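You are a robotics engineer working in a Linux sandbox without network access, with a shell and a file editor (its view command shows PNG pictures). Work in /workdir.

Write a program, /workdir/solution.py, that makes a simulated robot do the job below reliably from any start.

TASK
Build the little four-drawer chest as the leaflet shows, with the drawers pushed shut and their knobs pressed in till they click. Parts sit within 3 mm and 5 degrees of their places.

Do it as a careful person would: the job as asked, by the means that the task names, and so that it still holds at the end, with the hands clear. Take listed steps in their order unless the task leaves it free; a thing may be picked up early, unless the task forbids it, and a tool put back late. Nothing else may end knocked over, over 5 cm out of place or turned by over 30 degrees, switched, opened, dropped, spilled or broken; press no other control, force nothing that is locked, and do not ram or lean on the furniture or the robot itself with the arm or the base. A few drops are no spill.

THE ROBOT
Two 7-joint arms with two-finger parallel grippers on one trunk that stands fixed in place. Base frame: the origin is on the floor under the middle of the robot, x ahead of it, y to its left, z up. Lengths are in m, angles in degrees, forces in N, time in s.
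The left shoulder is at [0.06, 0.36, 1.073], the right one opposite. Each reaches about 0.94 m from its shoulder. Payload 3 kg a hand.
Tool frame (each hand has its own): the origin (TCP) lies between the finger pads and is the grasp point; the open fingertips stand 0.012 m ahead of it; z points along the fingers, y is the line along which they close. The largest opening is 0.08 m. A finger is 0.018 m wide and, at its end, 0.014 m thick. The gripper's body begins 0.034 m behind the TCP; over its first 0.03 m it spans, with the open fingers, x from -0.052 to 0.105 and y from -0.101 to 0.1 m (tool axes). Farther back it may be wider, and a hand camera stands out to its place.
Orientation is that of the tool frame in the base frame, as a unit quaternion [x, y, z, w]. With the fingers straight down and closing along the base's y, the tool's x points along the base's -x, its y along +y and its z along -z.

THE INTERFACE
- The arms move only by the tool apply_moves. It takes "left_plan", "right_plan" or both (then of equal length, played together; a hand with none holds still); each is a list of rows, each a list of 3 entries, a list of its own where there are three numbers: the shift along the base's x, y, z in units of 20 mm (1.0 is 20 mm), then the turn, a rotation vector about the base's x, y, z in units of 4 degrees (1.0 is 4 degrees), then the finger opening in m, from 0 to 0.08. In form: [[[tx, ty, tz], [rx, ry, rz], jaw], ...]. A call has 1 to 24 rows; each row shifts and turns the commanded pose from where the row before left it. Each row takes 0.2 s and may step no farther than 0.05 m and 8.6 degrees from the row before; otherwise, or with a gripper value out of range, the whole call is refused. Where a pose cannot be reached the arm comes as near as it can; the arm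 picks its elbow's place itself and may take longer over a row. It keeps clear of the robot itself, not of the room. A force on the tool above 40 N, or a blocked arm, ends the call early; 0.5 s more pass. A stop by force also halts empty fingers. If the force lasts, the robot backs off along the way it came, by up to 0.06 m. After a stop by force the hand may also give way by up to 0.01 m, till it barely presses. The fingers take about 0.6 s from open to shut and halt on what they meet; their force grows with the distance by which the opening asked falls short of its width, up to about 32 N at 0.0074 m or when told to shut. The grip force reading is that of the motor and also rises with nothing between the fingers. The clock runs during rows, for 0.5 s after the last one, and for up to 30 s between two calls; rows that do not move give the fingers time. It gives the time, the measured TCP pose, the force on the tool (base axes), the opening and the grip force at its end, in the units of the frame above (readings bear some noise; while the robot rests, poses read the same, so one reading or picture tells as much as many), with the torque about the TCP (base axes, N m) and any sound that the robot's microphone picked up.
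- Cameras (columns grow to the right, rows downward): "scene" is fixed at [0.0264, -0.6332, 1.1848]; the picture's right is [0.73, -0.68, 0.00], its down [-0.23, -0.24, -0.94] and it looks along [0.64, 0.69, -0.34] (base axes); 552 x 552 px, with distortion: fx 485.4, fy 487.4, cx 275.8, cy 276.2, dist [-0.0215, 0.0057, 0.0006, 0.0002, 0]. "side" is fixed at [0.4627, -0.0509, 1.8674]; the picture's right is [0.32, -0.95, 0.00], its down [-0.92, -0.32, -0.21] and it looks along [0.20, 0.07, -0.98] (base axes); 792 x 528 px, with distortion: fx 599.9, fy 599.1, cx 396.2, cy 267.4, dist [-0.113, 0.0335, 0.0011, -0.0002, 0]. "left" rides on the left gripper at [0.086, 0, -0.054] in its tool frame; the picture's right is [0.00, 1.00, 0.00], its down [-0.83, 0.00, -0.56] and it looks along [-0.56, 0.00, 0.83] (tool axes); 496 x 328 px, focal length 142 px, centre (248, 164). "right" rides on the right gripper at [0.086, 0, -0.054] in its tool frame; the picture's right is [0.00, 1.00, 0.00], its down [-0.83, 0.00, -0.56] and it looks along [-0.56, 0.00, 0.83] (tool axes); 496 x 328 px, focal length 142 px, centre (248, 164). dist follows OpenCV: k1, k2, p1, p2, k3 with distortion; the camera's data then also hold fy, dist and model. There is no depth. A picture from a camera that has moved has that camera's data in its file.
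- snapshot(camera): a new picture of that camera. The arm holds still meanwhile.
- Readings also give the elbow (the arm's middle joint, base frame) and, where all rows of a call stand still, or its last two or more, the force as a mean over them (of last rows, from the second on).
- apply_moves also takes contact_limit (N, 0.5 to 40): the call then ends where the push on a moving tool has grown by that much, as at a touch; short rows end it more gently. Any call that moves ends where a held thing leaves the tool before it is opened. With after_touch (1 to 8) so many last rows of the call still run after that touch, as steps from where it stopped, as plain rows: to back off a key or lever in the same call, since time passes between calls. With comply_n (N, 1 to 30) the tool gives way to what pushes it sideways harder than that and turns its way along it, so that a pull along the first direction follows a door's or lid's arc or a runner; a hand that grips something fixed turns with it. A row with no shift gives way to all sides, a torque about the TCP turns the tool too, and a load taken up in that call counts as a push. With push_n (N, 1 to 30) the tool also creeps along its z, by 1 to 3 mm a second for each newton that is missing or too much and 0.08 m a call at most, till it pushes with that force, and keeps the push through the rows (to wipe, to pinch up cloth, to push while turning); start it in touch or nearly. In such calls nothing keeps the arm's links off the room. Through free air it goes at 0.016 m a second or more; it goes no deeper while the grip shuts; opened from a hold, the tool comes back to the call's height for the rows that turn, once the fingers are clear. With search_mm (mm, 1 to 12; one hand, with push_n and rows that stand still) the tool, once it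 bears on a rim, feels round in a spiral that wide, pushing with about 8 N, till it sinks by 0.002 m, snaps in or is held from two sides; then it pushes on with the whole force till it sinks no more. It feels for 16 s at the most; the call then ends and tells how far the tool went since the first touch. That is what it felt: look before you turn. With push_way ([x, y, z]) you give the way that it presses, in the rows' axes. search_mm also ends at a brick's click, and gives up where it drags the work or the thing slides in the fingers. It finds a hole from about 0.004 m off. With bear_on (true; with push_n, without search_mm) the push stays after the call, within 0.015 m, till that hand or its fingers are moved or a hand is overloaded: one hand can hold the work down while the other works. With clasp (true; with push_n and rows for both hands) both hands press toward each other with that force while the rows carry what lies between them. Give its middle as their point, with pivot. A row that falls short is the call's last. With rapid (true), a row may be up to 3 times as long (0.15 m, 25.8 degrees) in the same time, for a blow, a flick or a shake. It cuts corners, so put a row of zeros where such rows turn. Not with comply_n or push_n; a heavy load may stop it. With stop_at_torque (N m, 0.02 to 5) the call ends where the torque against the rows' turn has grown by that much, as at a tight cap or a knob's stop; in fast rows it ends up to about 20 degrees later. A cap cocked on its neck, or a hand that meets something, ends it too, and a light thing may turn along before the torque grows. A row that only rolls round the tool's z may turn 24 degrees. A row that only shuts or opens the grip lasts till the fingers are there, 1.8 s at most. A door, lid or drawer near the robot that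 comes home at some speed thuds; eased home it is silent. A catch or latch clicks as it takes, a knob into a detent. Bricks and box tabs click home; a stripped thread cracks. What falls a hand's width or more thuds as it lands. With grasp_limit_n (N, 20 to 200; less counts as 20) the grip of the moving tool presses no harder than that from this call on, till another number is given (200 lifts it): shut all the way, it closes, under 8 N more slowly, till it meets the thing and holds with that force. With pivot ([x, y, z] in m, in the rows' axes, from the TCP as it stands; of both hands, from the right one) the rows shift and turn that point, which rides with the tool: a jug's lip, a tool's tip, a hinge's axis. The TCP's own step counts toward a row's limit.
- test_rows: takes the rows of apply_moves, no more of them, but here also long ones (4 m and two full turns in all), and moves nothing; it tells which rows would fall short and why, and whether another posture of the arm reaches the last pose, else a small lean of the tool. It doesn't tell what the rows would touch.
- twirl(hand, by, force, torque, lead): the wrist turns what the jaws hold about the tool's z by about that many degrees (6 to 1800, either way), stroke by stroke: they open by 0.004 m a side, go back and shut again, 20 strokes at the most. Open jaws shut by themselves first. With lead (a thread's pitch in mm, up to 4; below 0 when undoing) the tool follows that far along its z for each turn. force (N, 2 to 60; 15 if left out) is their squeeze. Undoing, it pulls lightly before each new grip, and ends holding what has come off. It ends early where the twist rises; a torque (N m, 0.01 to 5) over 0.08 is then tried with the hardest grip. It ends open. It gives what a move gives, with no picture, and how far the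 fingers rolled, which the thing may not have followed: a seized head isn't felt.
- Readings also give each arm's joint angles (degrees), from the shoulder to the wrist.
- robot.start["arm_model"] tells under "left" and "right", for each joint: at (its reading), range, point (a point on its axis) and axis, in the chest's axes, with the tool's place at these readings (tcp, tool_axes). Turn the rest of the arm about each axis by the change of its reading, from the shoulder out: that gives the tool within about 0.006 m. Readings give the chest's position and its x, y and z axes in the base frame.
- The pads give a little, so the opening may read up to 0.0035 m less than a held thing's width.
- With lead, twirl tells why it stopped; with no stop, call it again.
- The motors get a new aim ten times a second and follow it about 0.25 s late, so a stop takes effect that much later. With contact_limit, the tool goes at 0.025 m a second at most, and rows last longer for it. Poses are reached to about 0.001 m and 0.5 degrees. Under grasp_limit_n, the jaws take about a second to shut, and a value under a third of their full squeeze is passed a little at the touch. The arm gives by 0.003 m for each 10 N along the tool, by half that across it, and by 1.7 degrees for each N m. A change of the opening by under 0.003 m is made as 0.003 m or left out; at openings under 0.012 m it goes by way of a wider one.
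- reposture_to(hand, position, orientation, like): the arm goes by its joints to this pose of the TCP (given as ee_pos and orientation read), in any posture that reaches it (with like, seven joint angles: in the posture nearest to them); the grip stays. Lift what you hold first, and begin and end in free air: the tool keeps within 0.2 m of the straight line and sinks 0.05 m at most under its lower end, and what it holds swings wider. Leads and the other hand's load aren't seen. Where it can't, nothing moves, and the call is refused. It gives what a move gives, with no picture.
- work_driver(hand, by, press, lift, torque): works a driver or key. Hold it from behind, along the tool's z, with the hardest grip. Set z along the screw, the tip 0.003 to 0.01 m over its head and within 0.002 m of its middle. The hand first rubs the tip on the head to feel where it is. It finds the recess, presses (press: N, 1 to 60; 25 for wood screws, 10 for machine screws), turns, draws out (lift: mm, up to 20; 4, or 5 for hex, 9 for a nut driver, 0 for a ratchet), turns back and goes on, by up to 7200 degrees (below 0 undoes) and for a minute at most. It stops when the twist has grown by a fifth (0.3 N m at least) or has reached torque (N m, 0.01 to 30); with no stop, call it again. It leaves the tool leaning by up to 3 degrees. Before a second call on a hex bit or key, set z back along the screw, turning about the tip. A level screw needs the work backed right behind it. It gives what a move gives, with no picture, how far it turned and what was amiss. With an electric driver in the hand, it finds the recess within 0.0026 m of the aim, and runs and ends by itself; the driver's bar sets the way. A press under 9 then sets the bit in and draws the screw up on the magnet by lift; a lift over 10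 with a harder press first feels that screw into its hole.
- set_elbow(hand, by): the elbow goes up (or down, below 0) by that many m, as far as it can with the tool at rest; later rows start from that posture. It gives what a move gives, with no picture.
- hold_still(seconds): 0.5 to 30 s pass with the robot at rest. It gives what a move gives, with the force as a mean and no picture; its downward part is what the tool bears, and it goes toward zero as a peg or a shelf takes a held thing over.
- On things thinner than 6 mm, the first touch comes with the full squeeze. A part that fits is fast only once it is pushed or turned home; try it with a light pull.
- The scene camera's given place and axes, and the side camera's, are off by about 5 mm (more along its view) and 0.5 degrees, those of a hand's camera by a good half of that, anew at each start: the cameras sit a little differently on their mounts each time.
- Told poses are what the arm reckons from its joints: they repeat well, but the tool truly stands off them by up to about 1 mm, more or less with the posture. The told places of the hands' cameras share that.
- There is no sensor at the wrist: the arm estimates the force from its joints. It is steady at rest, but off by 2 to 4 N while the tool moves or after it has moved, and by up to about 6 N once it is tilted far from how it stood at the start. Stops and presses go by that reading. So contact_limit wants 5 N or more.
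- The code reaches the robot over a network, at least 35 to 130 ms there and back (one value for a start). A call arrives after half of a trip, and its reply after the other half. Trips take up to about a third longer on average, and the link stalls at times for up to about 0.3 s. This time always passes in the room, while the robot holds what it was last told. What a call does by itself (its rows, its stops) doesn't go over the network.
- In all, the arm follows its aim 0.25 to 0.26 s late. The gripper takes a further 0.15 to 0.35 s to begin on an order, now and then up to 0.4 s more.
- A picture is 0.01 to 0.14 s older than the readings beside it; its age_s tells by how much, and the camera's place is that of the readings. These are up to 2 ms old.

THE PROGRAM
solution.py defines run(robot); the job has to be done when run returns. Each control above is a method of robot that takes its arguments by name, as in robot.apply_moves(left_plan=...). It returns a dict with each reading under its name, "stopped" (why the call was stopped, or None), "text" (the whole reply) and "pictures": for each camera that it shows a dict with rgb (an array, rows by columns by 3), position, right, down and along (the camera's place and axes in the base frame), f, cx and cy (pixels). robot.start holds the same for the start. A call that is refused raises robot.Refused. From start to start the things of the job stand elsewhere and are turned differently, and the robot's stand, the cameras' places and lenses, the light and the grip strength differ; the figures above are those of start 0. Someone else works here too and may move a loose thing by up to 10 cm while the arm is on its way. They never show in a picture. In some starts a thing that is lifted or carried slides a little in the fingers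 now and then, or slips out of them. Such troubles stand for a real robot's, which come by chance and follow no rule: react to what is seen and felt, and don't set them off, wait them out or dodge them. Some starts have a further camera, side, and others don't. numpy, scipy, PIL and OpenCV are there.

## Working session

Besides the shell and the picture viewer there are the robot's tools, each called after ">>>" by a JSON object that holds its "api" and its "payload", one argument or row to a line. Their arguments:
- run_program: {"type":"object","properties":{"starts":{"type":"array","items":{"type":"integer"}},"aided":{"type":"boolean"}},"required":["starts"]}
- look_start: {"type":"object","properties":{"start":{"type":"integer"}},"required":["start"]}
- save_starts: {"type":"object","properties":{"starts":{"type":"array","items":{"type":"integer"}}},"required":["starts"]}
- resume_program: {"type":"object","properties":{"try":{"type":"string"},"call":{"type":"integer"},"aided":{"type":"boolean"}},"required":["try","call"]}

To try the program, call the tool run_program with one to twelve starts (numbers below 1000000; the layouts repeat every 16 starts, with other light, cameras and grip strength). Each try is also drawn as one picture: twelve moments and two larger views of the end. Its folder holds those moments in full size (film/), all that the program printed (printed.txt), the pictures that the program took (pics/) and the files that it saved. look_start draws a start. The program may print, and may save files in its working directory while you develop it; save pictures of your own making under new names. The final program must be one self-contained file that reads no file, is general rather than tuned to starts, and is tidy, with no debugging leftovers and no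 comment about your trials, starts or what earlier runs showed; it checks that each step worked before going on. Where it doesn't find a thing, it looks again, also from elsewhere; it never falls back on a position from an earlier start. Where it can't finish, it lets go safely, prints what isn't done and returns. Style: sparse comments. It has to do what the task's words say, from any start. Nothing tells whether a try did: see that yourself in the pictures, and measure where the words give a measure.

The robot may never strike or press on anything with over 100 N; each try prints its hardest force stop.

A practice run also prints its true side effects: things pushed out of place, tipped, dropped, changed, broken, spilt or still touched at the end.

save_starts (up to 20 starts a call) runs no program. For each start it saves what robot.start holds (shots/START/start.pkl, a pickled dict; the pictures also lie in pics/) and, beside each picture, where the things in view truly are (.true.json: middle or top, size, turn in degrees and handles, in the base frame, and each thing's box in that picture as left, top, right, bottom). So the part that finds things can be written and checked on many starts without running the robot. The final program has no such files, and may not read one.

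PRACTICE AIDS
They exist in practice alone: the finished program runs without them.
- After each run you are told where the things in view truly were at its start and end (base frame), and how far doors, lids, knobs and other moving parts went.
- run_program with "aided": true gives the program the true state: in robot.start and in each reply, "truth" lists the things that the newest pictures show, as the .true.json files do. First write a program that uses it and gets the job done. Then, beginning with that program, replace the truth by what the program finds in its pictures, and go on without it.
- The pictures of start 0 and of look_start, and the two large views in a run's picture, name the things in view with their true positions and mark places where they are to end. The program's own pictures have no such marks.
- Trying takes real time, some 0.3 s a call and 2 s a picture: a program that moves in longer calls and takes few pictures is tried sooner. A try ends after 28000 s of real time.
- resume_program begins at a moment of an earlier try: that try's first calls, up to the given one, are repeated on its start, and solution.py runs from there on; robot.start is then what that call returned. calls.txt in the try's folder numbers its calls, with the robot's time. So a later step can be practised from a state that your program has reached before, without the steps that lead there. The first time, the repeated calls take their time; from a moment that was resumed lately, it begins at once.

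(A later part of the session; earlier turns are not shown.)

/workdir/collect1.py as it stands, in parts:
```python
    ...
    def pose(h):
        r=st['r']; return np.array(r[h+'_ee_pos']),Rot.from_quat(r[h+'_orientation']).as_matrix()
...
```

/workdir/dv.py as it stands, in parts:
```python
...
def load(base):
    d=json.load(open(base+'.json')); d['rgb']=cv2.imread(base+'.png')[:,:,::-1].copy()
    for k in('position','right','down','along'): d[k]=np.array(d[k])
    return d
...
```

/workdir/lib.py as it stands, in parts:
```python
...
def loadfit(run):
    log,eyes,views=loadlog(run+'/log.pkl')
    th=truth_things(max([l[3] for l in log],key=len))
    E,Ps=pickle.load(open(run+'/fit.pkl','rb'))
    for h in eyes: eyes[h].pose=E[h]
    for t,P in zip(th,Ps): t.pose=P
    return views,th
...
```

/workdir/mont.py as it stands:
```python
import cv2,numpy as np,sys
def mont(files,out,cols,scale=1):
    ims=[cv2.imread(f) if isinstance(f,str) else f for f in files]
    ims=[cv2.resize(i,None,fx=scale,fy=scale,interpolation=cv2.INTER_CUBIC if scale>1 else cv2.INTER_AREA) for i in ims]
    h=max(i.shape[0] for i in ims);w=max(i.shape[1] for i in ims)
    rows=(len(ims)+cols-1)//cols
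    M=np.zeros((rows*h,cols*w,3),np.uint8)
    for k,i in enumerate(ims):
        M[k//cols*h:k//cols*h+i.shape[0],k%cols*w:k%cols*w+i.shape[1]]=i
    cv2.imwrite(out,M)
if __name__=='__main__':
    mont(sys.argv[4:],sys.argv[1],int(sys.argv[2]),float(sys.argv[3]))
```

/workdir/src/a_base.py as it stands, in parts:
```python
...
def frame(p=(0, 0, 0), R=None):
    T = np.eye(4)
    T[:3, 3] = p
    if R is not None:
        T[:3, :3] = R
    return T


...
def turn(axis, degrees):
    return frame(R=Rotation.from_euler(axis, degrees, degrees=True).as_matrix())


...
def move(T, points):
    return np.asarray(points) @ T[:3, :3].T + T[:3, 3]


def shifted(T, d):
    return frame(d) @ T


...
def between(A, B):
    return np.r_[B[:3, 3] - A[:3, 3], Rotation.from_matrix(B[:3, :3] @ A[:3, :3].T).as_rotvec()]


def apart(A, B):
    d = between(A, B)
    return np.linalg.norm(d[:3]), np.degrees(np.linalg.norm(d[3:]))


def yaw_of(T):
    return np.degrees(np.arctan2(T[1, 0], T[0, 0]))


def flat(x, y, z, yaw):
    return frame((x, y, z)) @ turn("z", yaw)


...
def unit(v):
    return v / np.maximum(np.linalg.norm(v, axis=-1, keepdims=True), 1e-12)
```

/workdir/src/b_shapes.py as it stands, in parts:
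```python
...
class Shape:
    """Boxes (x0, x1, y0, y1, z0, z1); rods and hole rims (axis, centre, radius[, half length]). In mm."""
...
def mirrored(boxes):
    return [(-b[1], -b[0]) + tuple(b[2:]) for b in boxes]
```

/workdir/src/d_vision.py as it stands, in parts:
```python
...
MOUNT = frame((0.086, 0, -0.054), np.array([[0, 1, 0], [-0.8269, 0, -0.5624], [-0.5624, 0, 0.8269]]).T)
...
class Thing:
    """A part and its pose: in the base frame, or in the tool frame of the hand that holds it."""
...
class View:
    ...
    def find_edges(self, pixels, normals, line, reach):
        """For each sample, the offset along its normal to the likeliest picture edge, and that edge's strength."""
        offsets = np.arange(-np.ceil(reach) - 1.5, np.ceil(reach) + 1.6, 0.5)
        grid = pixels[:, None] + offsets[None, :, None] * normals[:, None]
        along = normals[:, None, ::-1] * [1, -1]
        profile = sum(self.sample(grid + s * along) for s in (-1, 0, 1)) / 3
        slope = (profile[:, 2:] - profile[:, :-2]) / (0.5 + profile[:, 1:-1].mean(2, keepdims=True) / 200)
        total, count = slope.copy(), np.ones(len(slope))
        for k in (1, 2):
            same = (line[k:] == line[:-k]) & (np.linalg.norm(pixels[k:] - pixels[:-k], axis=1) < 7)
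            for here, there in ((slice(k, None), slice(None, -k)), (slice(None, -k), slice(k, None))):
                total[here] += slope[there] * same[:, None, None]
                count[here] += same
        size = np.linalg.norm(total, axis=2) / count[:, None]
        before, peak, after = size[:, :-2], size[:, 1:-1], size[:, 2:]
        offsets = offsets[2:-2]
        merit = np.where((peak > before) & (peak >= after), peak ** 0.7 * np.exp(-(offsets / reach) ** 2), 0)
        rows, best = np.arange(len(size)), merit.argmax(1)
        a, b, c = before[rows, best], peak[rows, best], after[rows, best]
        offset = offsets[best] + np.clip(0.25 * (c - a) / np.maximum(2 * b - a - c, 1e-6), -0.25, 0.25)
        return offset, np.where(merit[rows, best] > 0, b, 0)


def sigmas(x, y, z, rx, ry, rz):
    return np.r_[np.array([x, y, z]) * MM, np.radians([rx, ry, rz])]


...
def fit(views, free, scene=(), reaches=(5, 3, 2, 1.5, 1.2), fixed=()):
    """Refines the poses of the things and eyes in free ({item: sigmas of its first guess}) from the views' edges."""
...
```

View /workdir/v/a.png

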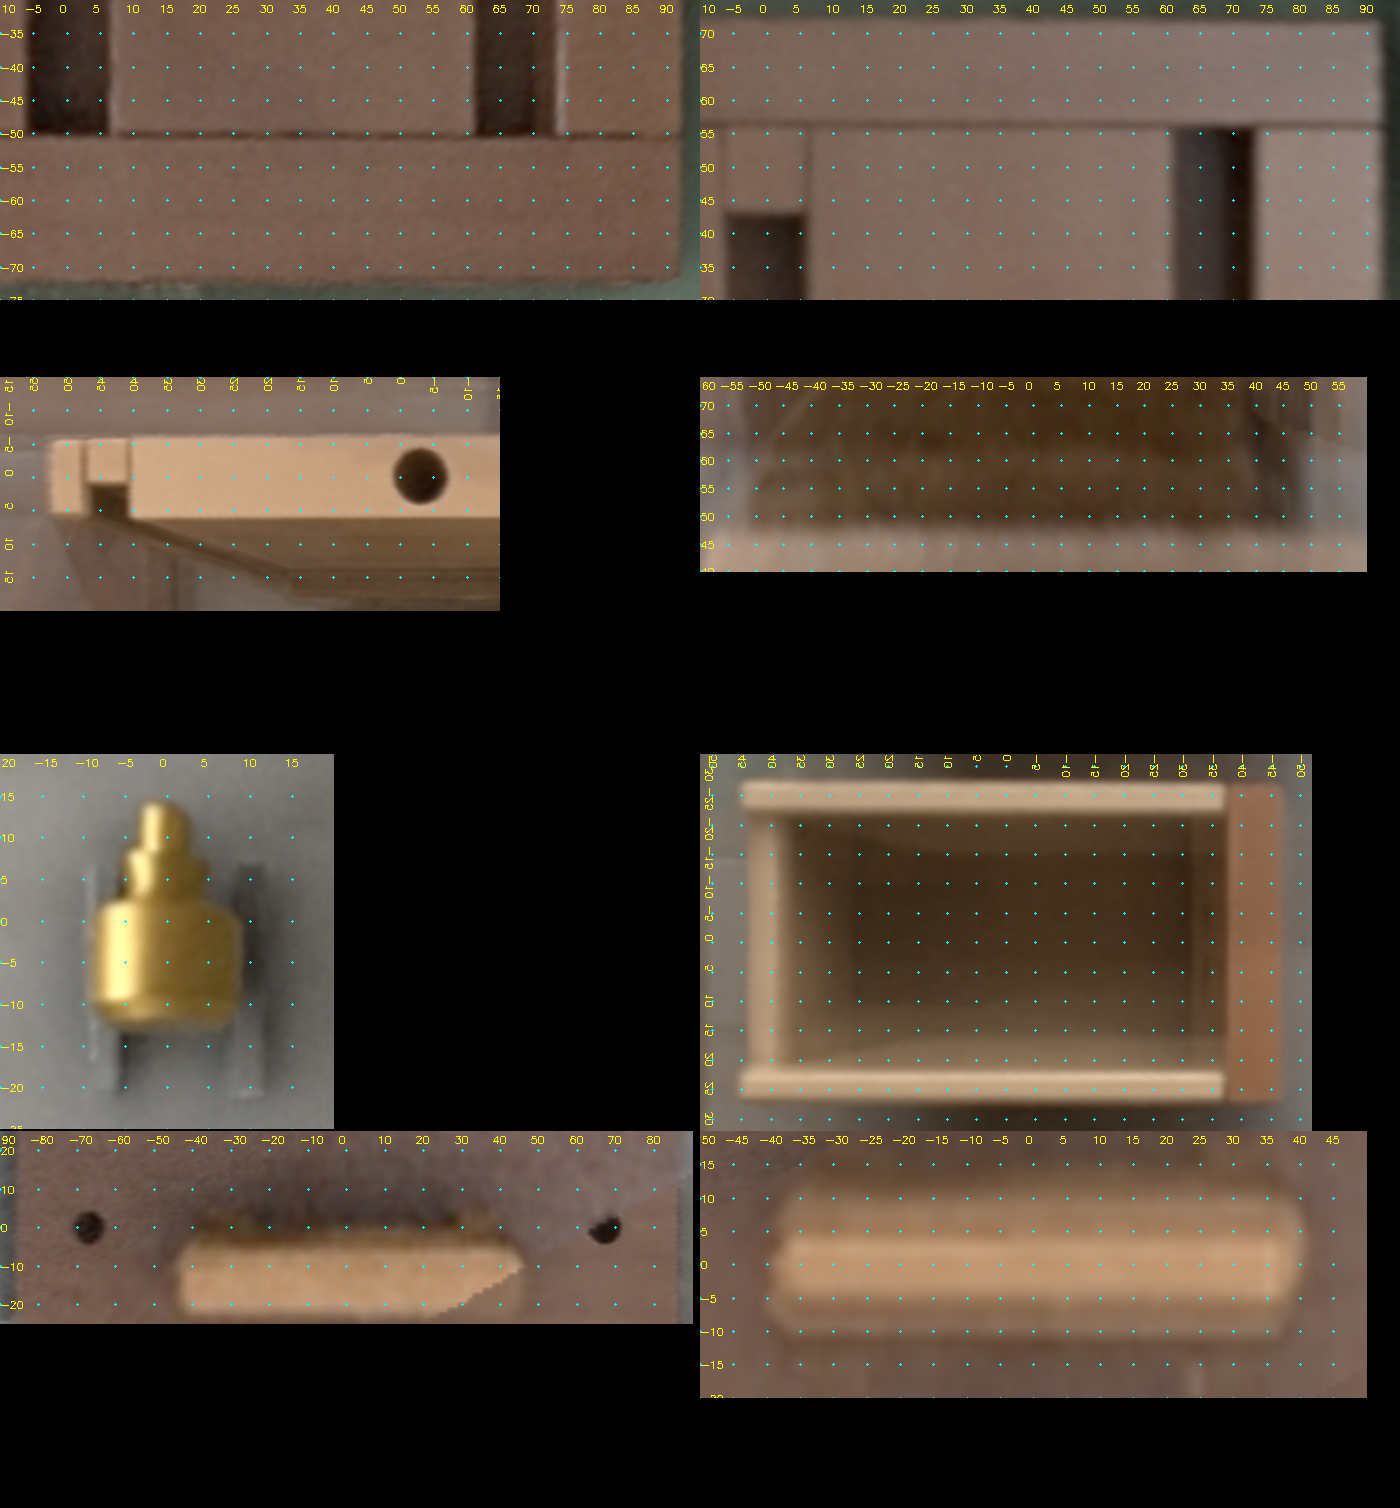

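```bash
cd /workdir; cat > src/c_parts.py <<'E'

# Parts in their own axes: x to the right as seen from the chest's front, y to the back, z up from the foot.
PITCH = 67.3
SLOT_WALLS = [(6.25, PITCH - 6.25, -50.25, 56.25, 11, 22), (PITCH + 6.25, 92, -50.25, 56.25, 11, 22)]
PLINTH = Shape([(-92, 92, -72, 72, 0, 11), (-92, 92, -72, -50.25, 11, 22), (-92, 92, 56.25, 72, 11, 22),
                (-6.25, 6.25, 43.25, 56.25, 11, 22)] + SLOT_WALLS + mirrored(SLOT_WALLS))
SIDE_BOXES = [(-6, 6, -53, 41, 0, 104), (-6, 1, 41, 47.6, 0, 104), (-6, 6, 47.6, 53, 0, 104), (6, 12, -53, 40, 56, 60)]
LEFT_SIDE = Shape(SIDE_BOXES, holes=[(2, (0, -3, 104), 4.25)])
RIGHT_SIDE = Shape(mirrored(SIDE_BOXES), holes=[(2, (0, -3, 104), 4.25)])
MIDDLE = Shape([(-6, 6, -46.5, 46.5, 0, 104), (-12, 12, -46.5, 46.5, 56, 60)])
BACK = Shape([(-65.5, 65.5, -3, 3, 0, 95.5)])
DOWEL = Shape(rods=[(2, (0, 0, 15), 4, 15)])
TOP = Shape([(-86, 86, -60, 60, 0, 12), (-36, 36, -6, 6, 26, 38)],
            holes=[(2, (-PITCH, 0, 12), 4.25), (2, (PITCH, 0, 12), 4.25)])
DRAWER = Shape([(-27, 27, -46.5, -37.5, 0, 43.5), (-27, -22, -37.5, 46.5, 0, 43.5), (22, 27, -37.5, 46.5, 0, 43.5),
                (-22, 22, 41.5, 46.5, 0, 43.5), (-22, 22, -37.5, 41.5, 0, 4)], holes=[(1, (0, -46.5, 22), 3.2)])
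KNOB = Shape(rods=[(1, (0, -6.7, 0), 9, 6), (1, (0, 2.3, 0), 5, 3), (1, (0, 9, 0), 3, 3.7)])
RACK = Shape([(-145, 145, -155, 155, 0, 9)], step=4)
BOARD = Shape([(-140, 140, -125, 125, 0, 9)], step=4)

E
python3 - <<'E'
s=open('src/d_vision.py').read()
s=s.replace("profile[:, 1:-1].mean(2, keepdims=True) / 200","profile.mean((1, 2), keepdims=True) / 200")
open('src/d_vision.py','w').write(s)
E
cat > t3.py <<'E'
from lib import *
S=sigmas(3,3,3,.3,.3,.3)
for run in ('runs/007_start4','runs/007_start14'):
  for g in (1.0,1.5,2.2):
    views,th=loadfit(run)
    for v in views: v.rgb=(100*(v.rgb/100)**g/g**0.8).astype(np.float32)
    eyes={v.eye.hand:v.eye for v in views}
    for name,idx in (('Lall',range(2,14)),('L-sub',[4,6,7]),('L-sub2',[3,8,10]),('Rall',range(14,37)),('Rpl',range(14,24)),('Rdr',range(24,37))):
        if g!=1.5 and 'all' not in name: continue
        vs=[views[i] for i in idx]; e=vs[0].eye
        fr={e:S}; fr.update({t:sigmas(3,3,3,0,0,1) for t in th})
        sd=fit(vs,fr,reaches=(2,1.5,1.2,1.2))
        d=between(MOUNT,e.pose); print(run[-2:],g,name,np.round(d[:3]*1000,2),np.round(np.degrees(d[3:]),2),'sd',np.round(sd[0,:3]*1000,2),np.round([t.pose[2,3]*1000 for t in th][:9],1),np.round(np.mean([t.match for t in th if t.count>100]),3))
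E
python3 t3.py
```

```text
t4 1.0 Lall [ 4.31 -1.26 -2.76] [ 0.25  0.01 -0.16] sd [0.05 0.04 0.1 ] [739.5 749.4 749.  748.8 749.3 739.3 748.3 750.8 749.8] 0.856
t4 1.0 Rall [ 0.37 -0.77 -4.11] [-0.07  0.07 -0.07] sd [0.03 0.03 0.06] [739.2 749.4 749.  748.8 748.5 739.1 748.9 750.3 748.7] 0.658
t4 1.5 Lall [ 4.33 -1.25 -2.74] [ 0.25  0.01 -0.16] sd [0.05 0.04 0.1 ] [739.5 749.4 748.9 748.6 749.4 739.2 748.1 750.8 749.8] 0.851
t4 1.5 L-sub [ 4.47 -1.18 -2.89] [ 0.28 -0.01 -0.21] sd [0.1  0.12 0.52] [739.4 749.6 748.8 748.7 749.7 739.5 748.4 751.1 750. ] 0.861
t4 1.5 L-sub2 [ 4.01 -1.31 -3.01] [ 0.25  0.1  -0.16] sd [0.14 0.1  0.25] [739.5 749.5 749.3 748.7 749.7 739.2 747.5 750.3 749.6] 0.868
t4 1.5 Rall [ 0.31 -0.74 -4.2 ] [-0.06  0.09 -0.05] sd [0.03 0.03 0.06] [739.3 749.5 749.3 748.7 748.2 739.3 747.4 750.3 748.8] 0.627
t4 1.5 Rpl [ 0.55 -0.52 -4.75] [-0.08  0.03  0.1 ] sd [0.08 0.1  0.15] [739.5 749.5 749.3 748.7 748.9 738.9 748.1 751.1 748.3] 0.648
t4 1.5 Rdr [ 0.2  -0.79 -3.96] [-0.1   0.11  0.  ] sd [0.04 0.03 0.08] [738.9 749.5 749.3 748.7 747.4 738.4 744.9 750.1 748. ] 0.634
t4 2.2 Lall [ 4.33 -1.26 -2.72] [ 0.25  0.01 -0.16] sd [0.05 0.04 0.1 ] [739.6 749.4 748.8 748.4 749.4 739.  747.9 750.9 749.7] 0.83
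t4 2.2 Rall [ 0.33 -0.74 -4.08] [-0.06  0.07 -0.03] sd [0.03 0.03 0.07] [739.2 749.4 748.8 748.4 748.2 739.5 749.2 750.1 749.3] 0.587
14 1.0 Lall [-1.96  1.79 -0.81] [-0.07  0.27 -0.03] sd [0.05 0.04 0.1 ] [739.7 749.7 749.3 749.4 748.9 738.6 740.3 750.8 749.5] 0.775
14 1.0 Rall [ 2.98  0.64 -2.42] [-0.25 -0.18 -0.2 ] sd [0.03 0.03 0.06] [739.7 749.7 749.4 749.4 748.7 738.9 741.  751.4 749.3] 0.733
14 1.5 Lall [-1.95  1.77 -0.78] [-0.08  0.26 -0.03] sd [0.05 0.04 0.1 ] [739.8 749.6 749.3 749.1 748.7 738.6 740.1 751.  749.7] 0.769
14 1.5 L-sub [-1.56  1.96 -0.69] [-0.05  0.2  -0.03] sd [0.1  0.11 0.58] [740.  749.  749.2 748.9 748.6 738.6 740.1 751.5 749.2] 0.811
14 1.5 L-sub2 [-1.98  2.02 -1.01] [-0.09  0.31  0.  ] sd [0.13 0.1  0.25] [739.5 749.3 749.4 749.  748.3 738.5 740.1 751.  749.7] 0.831
14 1.5 Rall [ 2.93  0.69 -2.35] [-0.25 -0.17 -0.19] sd [0.03 0.03 0.06] [739.6 749.3 749.4 749.  748.5 738.8 741.  750.9 749.5] 0.7
14 1.5 Rpl [ 2.95  1.19 -2.19] [-0.19 -0.12 -0.13] sd [0.08 0.1  0.14] [739.1 749.3 749.4 749.  748.7 738.6 740.9 750.5 748.7] 0.737
14 1.5 Rdr [ 2.96  0.6  -2.49] [-0.25 -0.15 -0.2 ] sd [0.04 0.03 0.08] [739.5 749.3 749.4 749.  748.1 739.  740.4 750.6 749.1] 0.725
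14 2.2 Lall [-1.94  1.77 -0.77] [-0.09  0.27 -0.03] sd [0.05 0.04 0.1 ] [739.8 749.5 749.1 748.8 748.4 738.8 740.  751.2 749.9] 0.748
14 2.2 Rall [ 2.96  0.7  -2.31] [-0.25 -0.18 -0.18] sd [0.03 0.03 0.06] [739.6 749.5 749.1 748.8 748.6 738.7 741.  750.7 750. ] 0.67
```

```bash
cd /workdir
cat > src/e_kin.py <<'E'

# ---------------------------------------------------------------- kinematics

class Chain:
    """An arm's joints, from the robot's own arm model."""

    def __init__(self, model, chest):
        self.points = move(chest, np.array(model["point"]))
        self.axes = unit(np.array(model["axis"])) @ chest[:3, :3].T
        self.zero = np.radians(model["at"])
        self.limits = np.radians(model["range"])
        self.tool = chest @ frame(model["tcp"], Rotation.from_matrix(np.array(model["tool_axes"]).T).as_matrix())
        self.shoulder = self.points[1]
        self.cross = np.array([np.cross(np.eye(3), a) for a in self.axes])

    def forward(self, q):
        """For postures (n, 7) in radians: the tool's axes and place, and each joint's point and axis."""
        R, p = np.tile(np.eye(3), (len(q), 1, 1)), np.zeros((len(q), 3))
        points, axes = [], []
        for point, axis, K, a in zip(self.points, self.axes, self.cross, (q - self.zero).T[..., None, None]):
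            points.append(R @ point + p)
            axes.append(R @ axis)
            R = R @ (np.eye(3) + np.sin(a) * K + (1 - np.cos(a)) * (K @ K))
            p = points[-1] - R @ point
        return R @ self.tool[:3, :3], R @ self.tool[:3, 3] + p, np.stack(points, 1), np.stack(axes, 1)

    def solve(self, T, q, rounds=30):
        """Postures near q (n, 7) that reach T, and which of them do."""
        for _ in range(rounds):
            R, p, points, axes = self.forward(q)
            error = np.c_[T[:3, 3] - p, 0.3 * Rotation.from_matrix(T[:3, :3] @ R.transpose(0, 2, 1)).as_rotvec()]
            size = np.linalg.norm(error, axis=1)
            if size.max() < 3e-4:
                break
            J = np.concatenate([np.cross(axes, p[:, None] - points), 0.3 * axes], 2)
            error *= np.minimum(1, 0.12 / (size + 1e-9))[:, None]
            step = J @ np.linalg.solve(J.transpose(0, 2, 1) @ J + 2e-4 * np.eye(6), error[..., None])
            q = np.clip(q + step[..., 0], *self.limits.T)
        return q, size < 1e-3

    def margin(self, q):
        """Degrees left to the nearest joint limit or to the stretched elbow."""
        return np.degrees(np.minimum(np.minimum(q - self.limits[:, 0], self.limits[:, 1] - q).min(1),
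                                     q[:, 3] - np.radians(27)))

E
cat > t4.py <<'E'
from lib import *
st=pickle.load(open('shots/0/start.pkl','rb'))
ch={h:Chain(st['arm_model'][h],frame(st['chest position'])) for h in HANDS}
DOWN=np.diag([-1.,1,-1,1])
def tool(p,az,tilt,flip=False): return frame(p)@turn('z',az)@turn('y',-tilt)@turn('z',180*flip)@DOWN
if __name__=='__main__':
  log=pickle.load(open('runs/007_start4/log.pkl','rb'))
  for h,r,p,t in log[::7]:
    q=np.radians([r[h+'_joint angles']]); R,pp,_,_=ch[h].forward(q); print(np.round((pp[0]-r[h+'_ee_pos'])*1000,1),end=' ')
  print()
  rng=np.random.default_rng(0)
  def scan(h,T):
    c=ch[h]; q=rng.uniform(*c.limits.T,(300,7)); q[:,1]=np.abs(q[:,1]); q[:,[0,2]]*=0.6
    q,ok=c.solve(T,q,60); q=q[ok]
    if not len(q): print(' none'); return
    m=c.margin(q); _,_,pts,_=c.forward(q)
    for lo,hi in((1.25,2),(1.15,1.25),(1.0,1.15)):
        k=np.where((pts[:,3,2]>lo)&(pts[:,3,2]<=hi)&(q[:,1]>0))[0]
        if len(k): i=k[m[k].argmax()]; print('   m%.0f'%m[i],np.round(np.degrees(q[i])),'elbow',np.round(pts[i,3],2),'wrist',np.round(pts[i,5],2))
  for p,az in [((0.656,-0.3,0.766),0),((0.656,-0.07,0.766),0),((0.60,0.04,0.785),0),((0.60,0.04,0.785),30),((0.295,-0.633,0.766),-45),((0.45,-0.478,0.766),-45)]:
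    print(p,az); scan('right',tool(p,az,47,True))
E
python3 t4.py
```

```text
[-0.2 -0.  -0.4] [0.2 0.5 0.7] [-0.8  0.5 -0.3] [-0.2  0.  -0.6] [-0.1 -0.3  0. ] [ 0.3 -0.4  0.7] 
(0.656, -0.3, 0.766) 0
   m9 [ -31.   44.   33.  118. -155.   27.  -42.] elbow [ 0.31 -0.46  1.25] wrist [ 0.55 -0.36  0.95]
   m13 [ -56.   63.   55.  122. -151.   39.  -72.] elbow [ 0.29 -0.57  1.18] wrist [ 0.52 -0.38  0.93]
   m13 [ -60.   68.   59.  123. -151.   42.  -78.] elbow [ 0.27 -0.59  1.15] wrist [ 0.52 -0.39  0.92]
(0.656, -0.07, 0.766) 0
   m41 [  34.   44.   -9.  104. -123.   18.  -32.] elbow [ 0.3  -0.22  1.24] wrist [ 0.56 -0.12  0.96]
   m26 [ -27.   69.   58.  112. -138.   57.  -69.] elbow [ 0.37 -0.44  1.14] wrist [ 0.53 -0.15  0.93]
(0.6, 0.04, 0.785) 0
   m57 [  35.   42.    4.  106. -106.   30.  -46.] elbow [ 0.28 -0.2   1.25] wrist [ 0.49 -0.02  0.97]
   m55 [  48.   43.  -12.  105. -102.   22.  -43.] elbow [ 0.26 -0.17  1.25] wrist [ 0.49 -0.02  0.97]
   m29 [ -15.   70.   62.  111. -132.   67.  -67.] elbow [ 0.38 -0.37  1.14] wrist [ 0.47 -0.04  0.95]
(0.6, 0.04, 0.785) 30
   m23 [ -13.   60.   49.  108. -141.   31.  -73.] elbow [ 0.37 -0.37  1.19] wrist [ 0.53 -0.1   0.94]
   m21 [ -24.   73.   61.  110. -143.   40.  -88.] elbow [ 0.38 -0.42  1.13] wrist [ 0.51 -0.11  0.93]
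(0.295, -0.633, 0.766) -45
 none
(0.45, -0.478, 0.766) -45
   m23 [  -4.   21.   -6.  151. -141.   39.   -5.] elbow [ 0.25 -0.38  1.34] wrist [ 0.38 -0.42  0.97]
   m17 [ -88.   49.   60.  157. -147.   68.  -43.] elbow [ 0.14 -0.62  1.25] wrist [ 0.33 -0.44  0.95]
   m9 [-101.   69.   62.  159. -155.   79.  -60.] elbow [ 0.07 -0.68  1.15] wrist [ 0.31 -0.45  0.94]
```

```bash
cd /workdir; cat > src/f_arm.py <<'E'

# ---------------------------------------------------------------- arms

OPEN = 0.08
DOWN = np.diag([-1.0, 1.0, -1.0, 1.0])


class Trouble(Exception):
    pass


def tool_at(p, heading, tilt=0, flip=False):
    """Fingers down, leaning by tilt toward heading; the camera is behind them, or ahead if flipped."""
    return frame(p) @ turn("z", heading) @ turn("y", -tilt) @ turn("z", 180 * flip) @ DOWN


def raised(T, dz):
    return shifted(T, UP * dz)


def at_height(T, z):
    return raised(T, z - T[2, 3])


class Arm:
    def __init__(self, robot, hand, state):
        self.robot, self.hand, self.state = robot, hand, state
        chest = frame(state["chest position"], np.array(state["chest axes"]).T)
        self.chain = Chain(state["arm_model"][hand], chest)
        self.eye = Eye(hand)
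        self.jaw = OPEN
        self.other = None

    def reading(self, name):
        return np.array(self.state[f"{self.hand}_{name}"])

    @property
    def pose(self):
        return frame(self.reading("ee_pos"), Rotation.from_quat(self.reading("orientation")).as_matrix())

    @property
    def force(self):
        return self.reading("wrist_force")

    @property
    def width(self):
        return float(self.reading("gripper_width"))

    @property
    def joints(self):
        return np.radians(self.reading("joint angles"))

    def call(self, control, **arguments):
        reply = getattr(self.robot, control)(**arguments)
        self.state.update(reply)
        return reply

    def row(self, step):
        return [[float(v) / 0.02 for v in step[:3]], [float(v) / 4 for v in np.degrees(step[3:])], float(self.jaw)]

    def play(self, steps, **options):
        for i in range(0, len(steps), 24):
            reply = self.call("apply_moves", **{self.hand + "_plan": [self.row(s) for s in steps[i:i + 24]]}, **options)
            if reply["stopped"]:
                break
        return reply

    def steps(self, poses, pace, start=None):
        """Eased steps through the poses, each at most pace long."""
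        steps, here = [], self.pose if start is None else start
        for T in poses:
            d = between(here, T)
            size = max(np.linalg.norm(d[:3]) / pace, np.degrees(np.linalg.norm(d[3:])) / 8)
            share = np.ones(max(1, int(np.ceil(size))))
            if len(share) > 1:
                share = np.r_[0.35, share[1:], 0.65, 0.25]
            steps += [d * s for s in share / share.sum()]
            here = T
        return steps

    def go(self, *poses, pace=0.04, jaw=None, **options):
        if jaw is not None:
            self.jaw = jaw
        return self.play(self.steps(poses, pace), **options)

    def shift(self, d, rows=1, **options):
        return self.play([np.r_[np.asarray(d) / rows, 0, 0, 0]] * rows, **options)

    def rest(self, rows=2, **options):
        return self.play([np.zeros(6)] * rows, **options)

    def settle(self, T, within=0.5 * MM, tries=4):
        for _ in range(tries):
            off, angle = apart(self.pose, T)
            if off < within and angle < 0.3:
                break
            self.play([between(self.pose, T) * 0.8, np.zeros(6)] if off < 0.01 and angle < 5 else self.steps([T], 0.02))

    def grip(self, jaw, **options):
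        self.jaw = jaw
        self.rest(1, **options)
        return self.width

    def look(self):
        picture = self.robot.snapshot(camera=self.hand)["pictures"][self.hand]
        return View(picture, self.eye, self.width, self.other.pose)

    def can_follow(self, *poses):
        chain = (self.pose,) + poses
        rows = [self.row(between(A, B)) for A, B in zip(chain, poses)]
        return "fall short" not in self.robot.test_rows(**{self.hand + "_plan": rows})["text"]

    def reposture(self, T, like):
        return self.call("reposture_to", hand=self.hand, position=T[:3, 3].tolist(),
                         orientation=Rotation.from_matrix(T[:3, :3]).as_quat().tolist(), like=np.degrees(like).tolist())


def make_arms(robot):
    state = dict(robot.start)
    left, right = (Arm(robot, hand, state) for hand in HANDS)
    left.other, right.other = right, left
    return left, right

E
cat > devlib.py <<'E'

import pickle
np.set_printoptions(suppress=True,linewidth=200)
def show(T):
    return '%s r%s'%(np.round(T[:3,3]*1000,1),np.round(Rotation.from_matrix(T[:3,:3]).as_euler('xyz',degrees=True),1))
def truth_things(truth):
    out=[]
    for t in truth:
        x,y,z=t['centre']; T=flat(x,y,t['foot_top_z'][0],t['yaw']); n=t['name']
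        m={'chest plinth':(PLINTH,mm(0,0,0)),'left side panel':(LEFT_SIDE,mm(-3,0,0)),'right side panel':(RIGHT_SIDE,mm(3,0,0)),'middle panel':(MIDDLE,mm(0,0,0)),'back panel':(BACK,mm(0,0,0)),'dowel':(DOWEL,mm(0,0,0)),'chest top':(TOP,mm(0,0,0)),'small drawer':(DRAWER,mm(0,0,0)),'drawer knob':(KNOB,mm(0,0,10))}
        if n in m: out.append(Thing(n,m[n][0],T@m[n][1]))
    return out
def tr(arm,name):
    return [(t['centre'],t['yaw'],t['tilt']) for t in arm.state['truth'] if t['name']==name]
def say(arm,tag,r=None):
    extra='' if r is None else ' | '.join(l for l in r['text'].split('\n') if not l.startswith(('left_','right_','chest','time_s','left joints','right joints')))
    print(tag,show(arm.pose),'F',arm.force,'M',arm.reading('torque'),'w',arm.width,extra)
E
cat > build.py <<'E'
import glob,sys
if len(sys.argv)>1:
    s=''.join(open(f).read() for f in sorted(glob.glob('/workdir/src/[a-z]_*.py')))+open('/workdir/devlib.py').read()+'\n'+open(sys.argv[1]).read()
else:
    s=''.join(open(f).read() for f in sorted(glob.glob('/workdir/src/[a-z]_*.py')))
compile(s,'solution.py','exec')
open('/workdir/solution.py','w').write(s)
E
cat > e1.py <<'E'
def run(robot):
    L,R=make_arms(robot)
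    pl=[t for t in truth_things(robot.start['truth']) if t.name=='chest plinth'][0]
    def where():
        r=robot.snapshot(camera='side'); print('   plinth',[(t['centre'],t['yaw'],t['tilt']) for t in r['truth'] if t['name']=='chest plinth'])
        return [t for t in truth_things(r['truth']) if t.name=='chest plinth'][0].pose
    c=pl.pose[:3,3]; A=R
    T=tool_at(c+[0,0,0.06],0,0)
    A.go(at_height(T,0.95),T); A.rest(8); P=where()
    T=tool_at(move(P,[0.035,0,0.04]),yaw_of(P)-180 if abs(yaw_of(P))>90 else yaw_of(P),0)
    A.go(T,jaw=0.075); say(A,'above')
    r=A.shift([0,0,-0.012],4,contact_limit=6); say(A,'touch',r)
    r=A.rest(3,push_n=10); say(A,'push',r)
    r=A.shift([-0.02,0,0],10,push_n=10); say(A,'drag',r); where()
    r=A.play([np.r_[0,0,0,0,0,np.radians(2)]]*10,push_n=10); say(A,'twist',r); where()
    r=A.play([np.r_[0,0,0,0,0,np.radians(-2)]]*10,push_n=25); say(A,'twist',r); where()
    A.shift([0,0,0.03],2); P=where()
    h=yaw_of(P); h=h-180 if abs(h)>90 else h
    tilt=30
    # lowest edge of the fingertips over the middle slot
    T=tool_at(move(P,[0,-0.0035,0.022]),h,tilt)@mm(-9,0,-12)@mm(0,0,0)
    T=shifted(T,0.003*np.array([-np.cos(np.radians(h)),-np.sin(np.radians(h)),0]))
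    A.go(raised(T,0.03),jaw=0.055); A.go(raised(T,0.004)); A.settle(raised(T,0.004)); say(A,'above'); A.look(); L.look()
    r=A.shift([0,0,-0.014],5,contact_limit=6); say(A,'touch',r); print('sunk',(T[2,3]-A.pose[2,3])*1000)
    r=A.rest(3,push_n=8,push_way=[0,0,-1]); say(A,'push',r); print('sunk',(T[2,3]-A.pose[2,3])*1000); A.look()
    r=A.shift([-0.02,0,0],10,push_n=8,push_way=[0,0,-1]); say(A,'drag',r); where()
    r=A.shift([0,0.02,0],10,push_n=8,push_way=[0,0,-1]); say(A,'drag',r); where()
    r=A.play([np.r_[0,0,0,0,0,np.radians(3)]]*10,push_n=8,push_way=[0,0,-1]); say(A,'twist',r); where()
    r=A.play([np.r_[0,0,0,0,0,np.radians(-3)]]*10); say(A,'twist plain',r); where(); A.look()
    A.shift([0,0,0.03],2); P=where()
E
python3 build.py e1.py
```

```text
(no output)
```

>>> {"api": "run_program", "payload": {
  "starts": [12],
  "aided": true
}}

```text
start 12: the program ran to its end; ended at 39 s after 35 calls; force stops 0; side effects: none; picture: runs/008_start12/film.png
truly, at the start (base frame, m): chest plinth middle [0.754, -0.084, 0.751], turned -177.0 degrees; left side panel middle [0.638, 0.312, 0.801], turned -90.0 degrees; right side panel middle [0.638, 0.188, 0.801], turned -90.0 degrees; middle panel middle [0.635, 0.25, 0.801], turned -90.0 degrees; back panel middle [0.65, 0.11, 0.797], turned 0.0 degrees; dowel middle [0.838, 0.051, 0.755], turned -35.0 degrees; chest top middle [0.83, 0.247, 0.768], turned 11.0 degrees; small drawer middle [0.782, -0.221, 0.771], turned -90.0 degrees; small drawer middle [0.782, -0.294, 0.771], turned -90.0 degrees; small drawer middle [0.782, -0.367, 0.771], turned -90.0 degrees; small drawer middle [0.782, -0.44, 0.771], turned -90.0 degrees; drawer knob middle [0.656, -0.22, 0.758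], turned -90.0 degrees; drawer knob middle [0.656, -0.293, 0.758], turned -90.0 degrees; drawer knob middle [0.656, -0.366, 0.758], turned -90.0 degrees; drawer knob middle [0.656, -0.439, 0.758], turned -90.0 degrees; panel rack middle [0.72, 0.215, 0.758], turned -90.0 degrees
truly, at the end (base frame, m): chest plinth middle [0.715, -0.061, 0.751], turned -171.0 degrees; left side panel middle [0.638, 0.312, 0.801], turned -90.0 degrees; right side panel middle [0.638, 0.188, 0.801], turned -90.0 degrees; middle panel middle [0.635, 0.25, 0.801], turned -90.0 degrees; back panel middle [0.65, 0.11, 0.797], turned 0.0 degrees; dowel middle [0.838, 0.051, 0.755], turned -35.0 degrees; chest top middle [0.83, 0.247, 0.768], turned 11.0 degrees; small drawer middle [0.782, -0.221, 0.771], turned -90.0 degrees; small drawer middle [0.782, -0.294, 0.771], turned -90.0 degrees; small drawer middle [0.782, -0.367, 0.771], turned -90.0 degrees; small drawer middle [0.782, -0.44, 0.771], turned -90.0 degrees; drawer knob middle [0.656, -0.22, 0.758], turned -90.0 degrees; drawer knob middle [0.656, -0.293, 0.758], turned -90.0 degrees; drawer knob middle [0.656, -0.366, 0.758], turned -90.0 degrees; drawer knob middle [0.656, -0.439, 0.758], turned -90.0 degrees; panel rack middle [0.72, 0.215, 0.758], turned -90.0 degrees
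   plinth [([0.754, -0.084, 0.751], -177.0, 0)]
above [718.6 -85.3 780.2] r[-180.     0.1 -177.3] F [ 0.3 -1.8  0.5] M [0.13 0.17 0.14] w 0.075 
touch [718.6 -85.1 774.6] r[-180.     0.  -177.3] F [ 0.4 -0.4  0.2] M [0.02 0.21 0.18] w 0.075 stopped in row 4 (right hand): the force on the tool changed by as much as was asked; the commanded pose now lies on the row's line, as far along as the tool got
push [718.7 -85.  774.5] r[-180.     0.1 -177.3] F [-4.9 -2.9 11.5] M [0.04 0.31 0.14] w 0.075 
drag [702.4 -85.2 774.7] r[-180.     0.5 -177.3] F [3.8 0.2 8.2] M [0.   0.07 0.13] w 0.075 
   plinth [([0.738, -0.084, 0.751], -177.0, 0)]
twist [700.8 -84.4 774.7] r[-180.     0.2 -157.3] F [2.6 0.5 9.9] M [ 0.22  0.16 -0.05] w 0.075 
   plinth [([0.737, -0.082, 0.751], -174.0, 0)]
twist [703.4 -83.3 774.7] r[-180.     0.7 -176.2] F [ 0.3  0.6 23.1] M [-0.11  0.2   0.49] w 0.0745 
   plinth [([0.737, -0.082, 0.751], -175.0, 0)]
   plinth [([0.736, -0.082, 0.751], -175.0, 0)]
above [734.9 -78.6 781. ] r[ 180.    29.9 -175.1] F [ 0.9  0.  -1.8] M [ 0.15 -0.03  0.04] w 0.055 
touch [734.6 -78.9 771.9] r[ 179.9   30.2 -175. ] F [-0.3 -0.8 -0.8] M [ 0.14 -0.11  0.25] w 0.055 stopped in row 5 (right hand): the force on the tool changed by as much as was asked; the commanded pose now lies on the row's line, as far along as the tool got
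sunk 4.992304845413242
push [734.6 -79.  771.6] r[ 179.8   30.6 -175.1] F [-4.2 -3.3  8.4] M [ 0.32 -0.25  0.35] w 0.0548 
sunk 5.29230484541332
drag [716.9 -78.7 771.7] r[ 179.9   30.9 -175.1] F [ 4.2 -2.3 10.1] M [ 0.26 -0.13  0.31] w 0.055 
   plinth [([0.719, -0.082, 0.751], -175.0, 0)]
drag [714.9 -60.3 771.8] r[-179.9   30.5 -175. ] F [-0.8 -6.7  8. ] M [ 0.36 -0.16  0.35] w 0.055 
   plinth [([0.717, -0.064, 0.751], -175.0, 0)]
twist [715.4 -58.7 772. ] r[-179.6   30.5 -145.3] F [0.1 0.2 9.7] M [-0.04 -0.13 -0.07] w 0.055 
   plinth [([0.718, -0.061, 0.751], -146.0, 0)]
twist plain [715.  -57.  773.5] r[ 179.8   30.5 -174.2] F [ 0.   1.6 10.6] M [ 0.24 -0.11  0.45] w 0.055 
   plinth [([0.716, -0.06, 0.751], -171.0, 0)]
   plinth [([0.715, -0.061, 0.751], -171.0, 0)]
```

```bash
cd /workdir
cat > e2.py <<'E'
def run(robot):
    L,R=make_arms(robot)
    th=truth_things(robot.start['truth']); D={t.name:t for t in th}
    pl=D['chest plinth']
    def truth(*names):
        r=robot.snapshot(camera='side'); print('   truth',[(t['name'][:6],t['centre'],t['yaw'],t['tilt']) for t in r['truth'] if t['name'][:6] in names])
    A=L
    R.go(tool_at((0.5,-0.35,1.0),0))
    m=D['middle panel'].pose[:3,3]*[1,1,0]; views=[]
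    for d,h,t in [((0,-0.03,0.92),0,20),((0,-0.05,0.91),60,0),((0.02,-0.05,0.91),0,-10),((0,-0.08,0.91),-70,0)]:
        A.go(tool_at(m+d,h,t)); A.rest(); views.append(A.look())
    fit(views,{A.eye:sigmas(3,3,3,.3,.3,.3)},fixed=th,reaches=(6,4,3))
    fr={t:sigmas(1,1,1,0,0,1) for t in th}; fr[A.eye]=sigmas(1,1,1,.3,.3,.3); fit(views,fr)
    print('eye',between(MOUNT,A.eye.pose)*1000)
    # drag plinth
    c=pl.pose[:3,3]; T=tool_at(move(pl.pose,[0,-0.06,0.04]),0,0)
    A.go(at_height(T,0.92),T,jaw=0.04); A.shift([0,0,-0.012],4,contact_limit=6); A.rest(2,push_n=10)
    A.shift([0.69-c[0],0,0],20,push_n=10); A.shift([0,0,0.05],3)
    pl.pose=[t for t in truth_things(robot.snapshot(camera='side')['truth']) if t.name=='chest plinth'][0].pose
    A.go(at_height(A.pose,0.92))
    for name,x,y in (('right side panel',PITCH,3),('middle panel',0,-3.5),('left side panel',-PITCH,3)):
        p=D[name]; G=mm(0,0,104-14)@turn('z',90)@DOWN
        A.go(at_height(p.pose@G,0.92),raised(p.pose@G,0.04),jaw=0.035); A.rest()
        v=A.look(); fit([v],{p:sigmas(2,2,0.3,0,0,1)},th); print(name,show(p.pose),p.match)
        A.go(raised(p.pose@G,0.01),p.pose@G,pace=0.02); A.settle(p.pose@G)
        A.grip(0); A.rest(); say(A,'gripped')
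        p.pose=inv(A.pose)@p.pose; p.hand=A.hand; print(' in hand',show(inv(G)),show(p.pose))
        A.shift([0,0,0.035],6); say(A,'lifted'); A.go(raised(A.pose,0.09)); A.rest()
        v=A.look(); sd=fit([v],{p:sigmas(2,.3,2,1,2,.5)},th); print(' seen',show(p.pose),p.match,p.count,sd*1000)
        goal=lambda up: pl.pose@mm(x,y,22+up)@inv(p.pose)
        A.go(at_height(goal(0),A.pose[2,3]),goal(6)); A.rest()
        for k in range(2):
            v=A.look(); sd=fit([v],{p:sigmas(1,.3,1,.5,1,.3),pl:sigmas(3,3,0.5,0,0,2)},th)
            print(' seen',show(p.pose),round(p.match,2),show(pl.pose),round(pl.match,2))
            A.settle(goal(2.5),0.3*MM,6)
        rel=lambda: show(inv(pl.pose@mm(x,y,22))@A.pose@p.pose)
        print(' rel',rel())
        r=A.shift([0,0,-0.016],8,contact_limit=6); say(A,'down',r); print(' rel',rel())
        if (inv(pl.pose@mm(x,y,22))@A.pose@p.pose)[2,3]>-0.003:
            r=A.rest(2,push_n=10,search_mm=3); say(A,'search',r); print(' rel',rel())
        r=A.rest(4,push_n=20); say(A,'push',r); print(' rel',rel())
        v=A.look()
        A.grip(0.035); p.pose=A.pose@p.pose; p.hand=None
        A.shift([0,0,0.04],4); truth('chest ',name[:6]); A.go(at_height(A.pose,0.95))
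    pickle.dump((th,L.eye.pose),open('state.pkl','wb'))
E
python3 build.py e2.py
```

```text
(no output)
```

>>> {"api": "run_program", "payload": {
  "starts": [7],
  "aided": true
}}

```text
start 7: the program crashed; ended at 161 s after 124 calls; force stops 6, the hardest at 56 N; side effects: none; picture: runs/009_start7/film.png
truly, at the start (base frame, m): chest plinth middle [0.825, 0.044, 0.751], turned -88.0 degrees; left side panel middle [0.68, 0.422, 0.801], turned -90.0 degrees; right side panel middle [0.68, 0.298, 0.801], turned -90.0 degrees; middle panel middle [0.677, 0.36, 0.801], turned -90.0 degrees; back panel middle [0.692, 0.22, 0.797], turned 0.0 degrees; dowel middle [0.774, 0.16, 0.755], turned 43.0 degrees; dowel middle [0.686, 0.199, 0.764], turned -132.0 degrees; chest top middle [0.872, 0.327, 0.768], turned 174.0 degrees; small drawer middle [0.832, -0.121, 0.771], turned -90.0 degrees; small drawer middle [0.832, -0.194, 0.771], turned -90.0 degrees; small drawer middle [0.832, -0.267, 0.771], turned -90.0 degrees; small drawer middle [0.832, -0.34, 0.771], turned -90.0 degrees; drawer knob middle [0.706, -0.12, 0.758], turned -90.0 degrees; drawer knob middle [0.706, -0.193, 0.758], turned -90.0 degrees; drawer knob middle [0.706, -0.266, 0.758], turned -90.0 degrees; drawer knob middle [0.706, -0.339, 0.758], turned -90.0 degrees
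truly, at the end (base frame, m): chest plinth middle [0.694, 0.046, 0.751], turned -88.0 degrees; left side panel middle [0.695, 0.11, 0.806], turned -88.0 degrees; right side panel middle [0.699, -0.019, 0.806], turned -88.0 degrees; middle panel middle [0.69, 0.045, 0.806], turned -88.0 degrees; back panel middle [0.692, 0.22, 0.797], turned 0.0 degrees; dowel middle [0.774, 0.16, 0.755], turned 43.0 degrees; dowel middle [0.686, 0.199, 0.764], turned -132.0 degrees; chest top middle [0.872, 0.327, 0.768], turned 174.0 degrees; small drawer middle [0.832, -0.121, 0.771], turned -90.0 degrees; small drawer middle [0.832, -0.194, 0.771], turned -90.0 degrees; small drawer middle [0.832, -0.267, 0.771], turned -90.0 degrees; small drawer middle [0.832, -0.34, 0.771], turned -90.0 degrees; drawer knob middle [0.706, -0.12, 0.758], turned -90.0 degrees; drawer knob middle [0.706, -0.193, 0.758], turned -90.0 degrees; drawer knob middle [0.706, -0.266, 0.758], turned -90.0 degrees; drawer knob middle [0.706, -0.339, 0.758], turned -90.0 degrees
.35 0.06] w 0.0 stops so far: 6, the hardest at 56 N
 rel [ 3.7  9.3 16. ] r[ 0.1 -0.4  0.5]
   truth [('chest ', [0.694, 0.045, 0.751], -88.0, 0), ('middle', [0.69, 0.049, 0.806], -88.0, 5), ('chest ', [0.872, 0.327, 0.768], 174.0, 0)]
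left side panel [681.4 425.2 749. ] r[ -0.    0.  -89.7] 0.8220640569395018
gripped [681.5 425.1 839.3] r[ 179.8   -0.1 -179.8] F [-0.1  0.8  0.3] M [-0.11  0.18 -0.05] w 0.012 
 in hand [ 0.  0. 90.] r[180.   0. -90.] [-0.  -0.2 90.3] r[-179.9    0.2  -90.1]
lifted [681.  425.4 873.7] r[ 179.8   -0.1 -179.8] F [-1.7  0.3 -1.4] M [-0.1  -0.14  0.03] w 0.012 
 seen [-0.1 -0.1 89.2] r[-179.4   -0.   -89.8] 0.7174887892376681 223 [[0.67879632 0.21866108 0.23164968 2.09983637 4.87669757 2.3871933 ]]
 seen [ 0.9 -0.1 89. ] r[-179.6   -0.   -89.8] 0.86 [694.1  44.7 740.3] r[  0.    0.  -87.8] 0.76
 seen [ 0.6 -0.2 89. ] r[-179.6    0.   -89.8] 0.82 [694.3  44.7 740.3] r[  0.   0. -88.] 0.73
 rel [-0.4  0.1  2.3] r[-0.   0.2 -0.1]
down [696.6 112.1 852.3] r[ 179.9   -0.5 -177.9] F [-1.  -0.4 -2. ] M [-0.11 -0.08 -0.13] w 0.012 stops so far: 6, the hardest at 56 N | stopped in row 4 (left hand): the force on the tool changed by as much as was asked; the commanded pose now lies on the row's line, as far along as the tool got
 rel [-0.   0.3  1. ] r[-0.   0.1 -0.2]
search [695.9 112.2 844.4] r[ 179.6   -0.3 -177.8] F [-1.9  0.   0.4] M [ 0.16 -0.05  0.09] w 0.012 the left tool went since the first touch: [0.0, 0.0002, -0.0073] | stops so far: 6, the hardest at 56 N | stopped in row 2 (left hand): it sank and bears again, or is held from two sides; the commanded pose is now the measured one
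 rel [-0.5 -0.2 -6.9] r[ 0.1  0.3 -0.1]
push [696.1 111.7 844.4] r[ 179.5   -0.1 -177.8] F [-7.4  1.7 19.1] M [0.24 0.19 0.09] w 0.012 stops so far: 6, the hardest at 56 N
 rel [-0.2  0.3 -6.9] r[ 0.3  0.4 -0.1]
   truth [('chest ', [0.694, 0.046, 0.751], -88.0, 0), ('left s', [0.695, 0.11, 0.806], -88.0, 0), ('chest ', [0.872, 0.327, 0.768], 174.0, 0)]
Traceback (most recent call last):
  File "solution.py", line 581, in run
    pickle.dump((th,L.eye.pose),open('state.pkl','wb'))
    ~~~~~~~~~~~^^^^^^^^^^^^^^^^^^^^^^^^^^^^^^^^^^^^^^^^
_pickle.PicklingError: Can't pickle <class '<run_path>.Thing'>: import of module '<run_path>' failed
```

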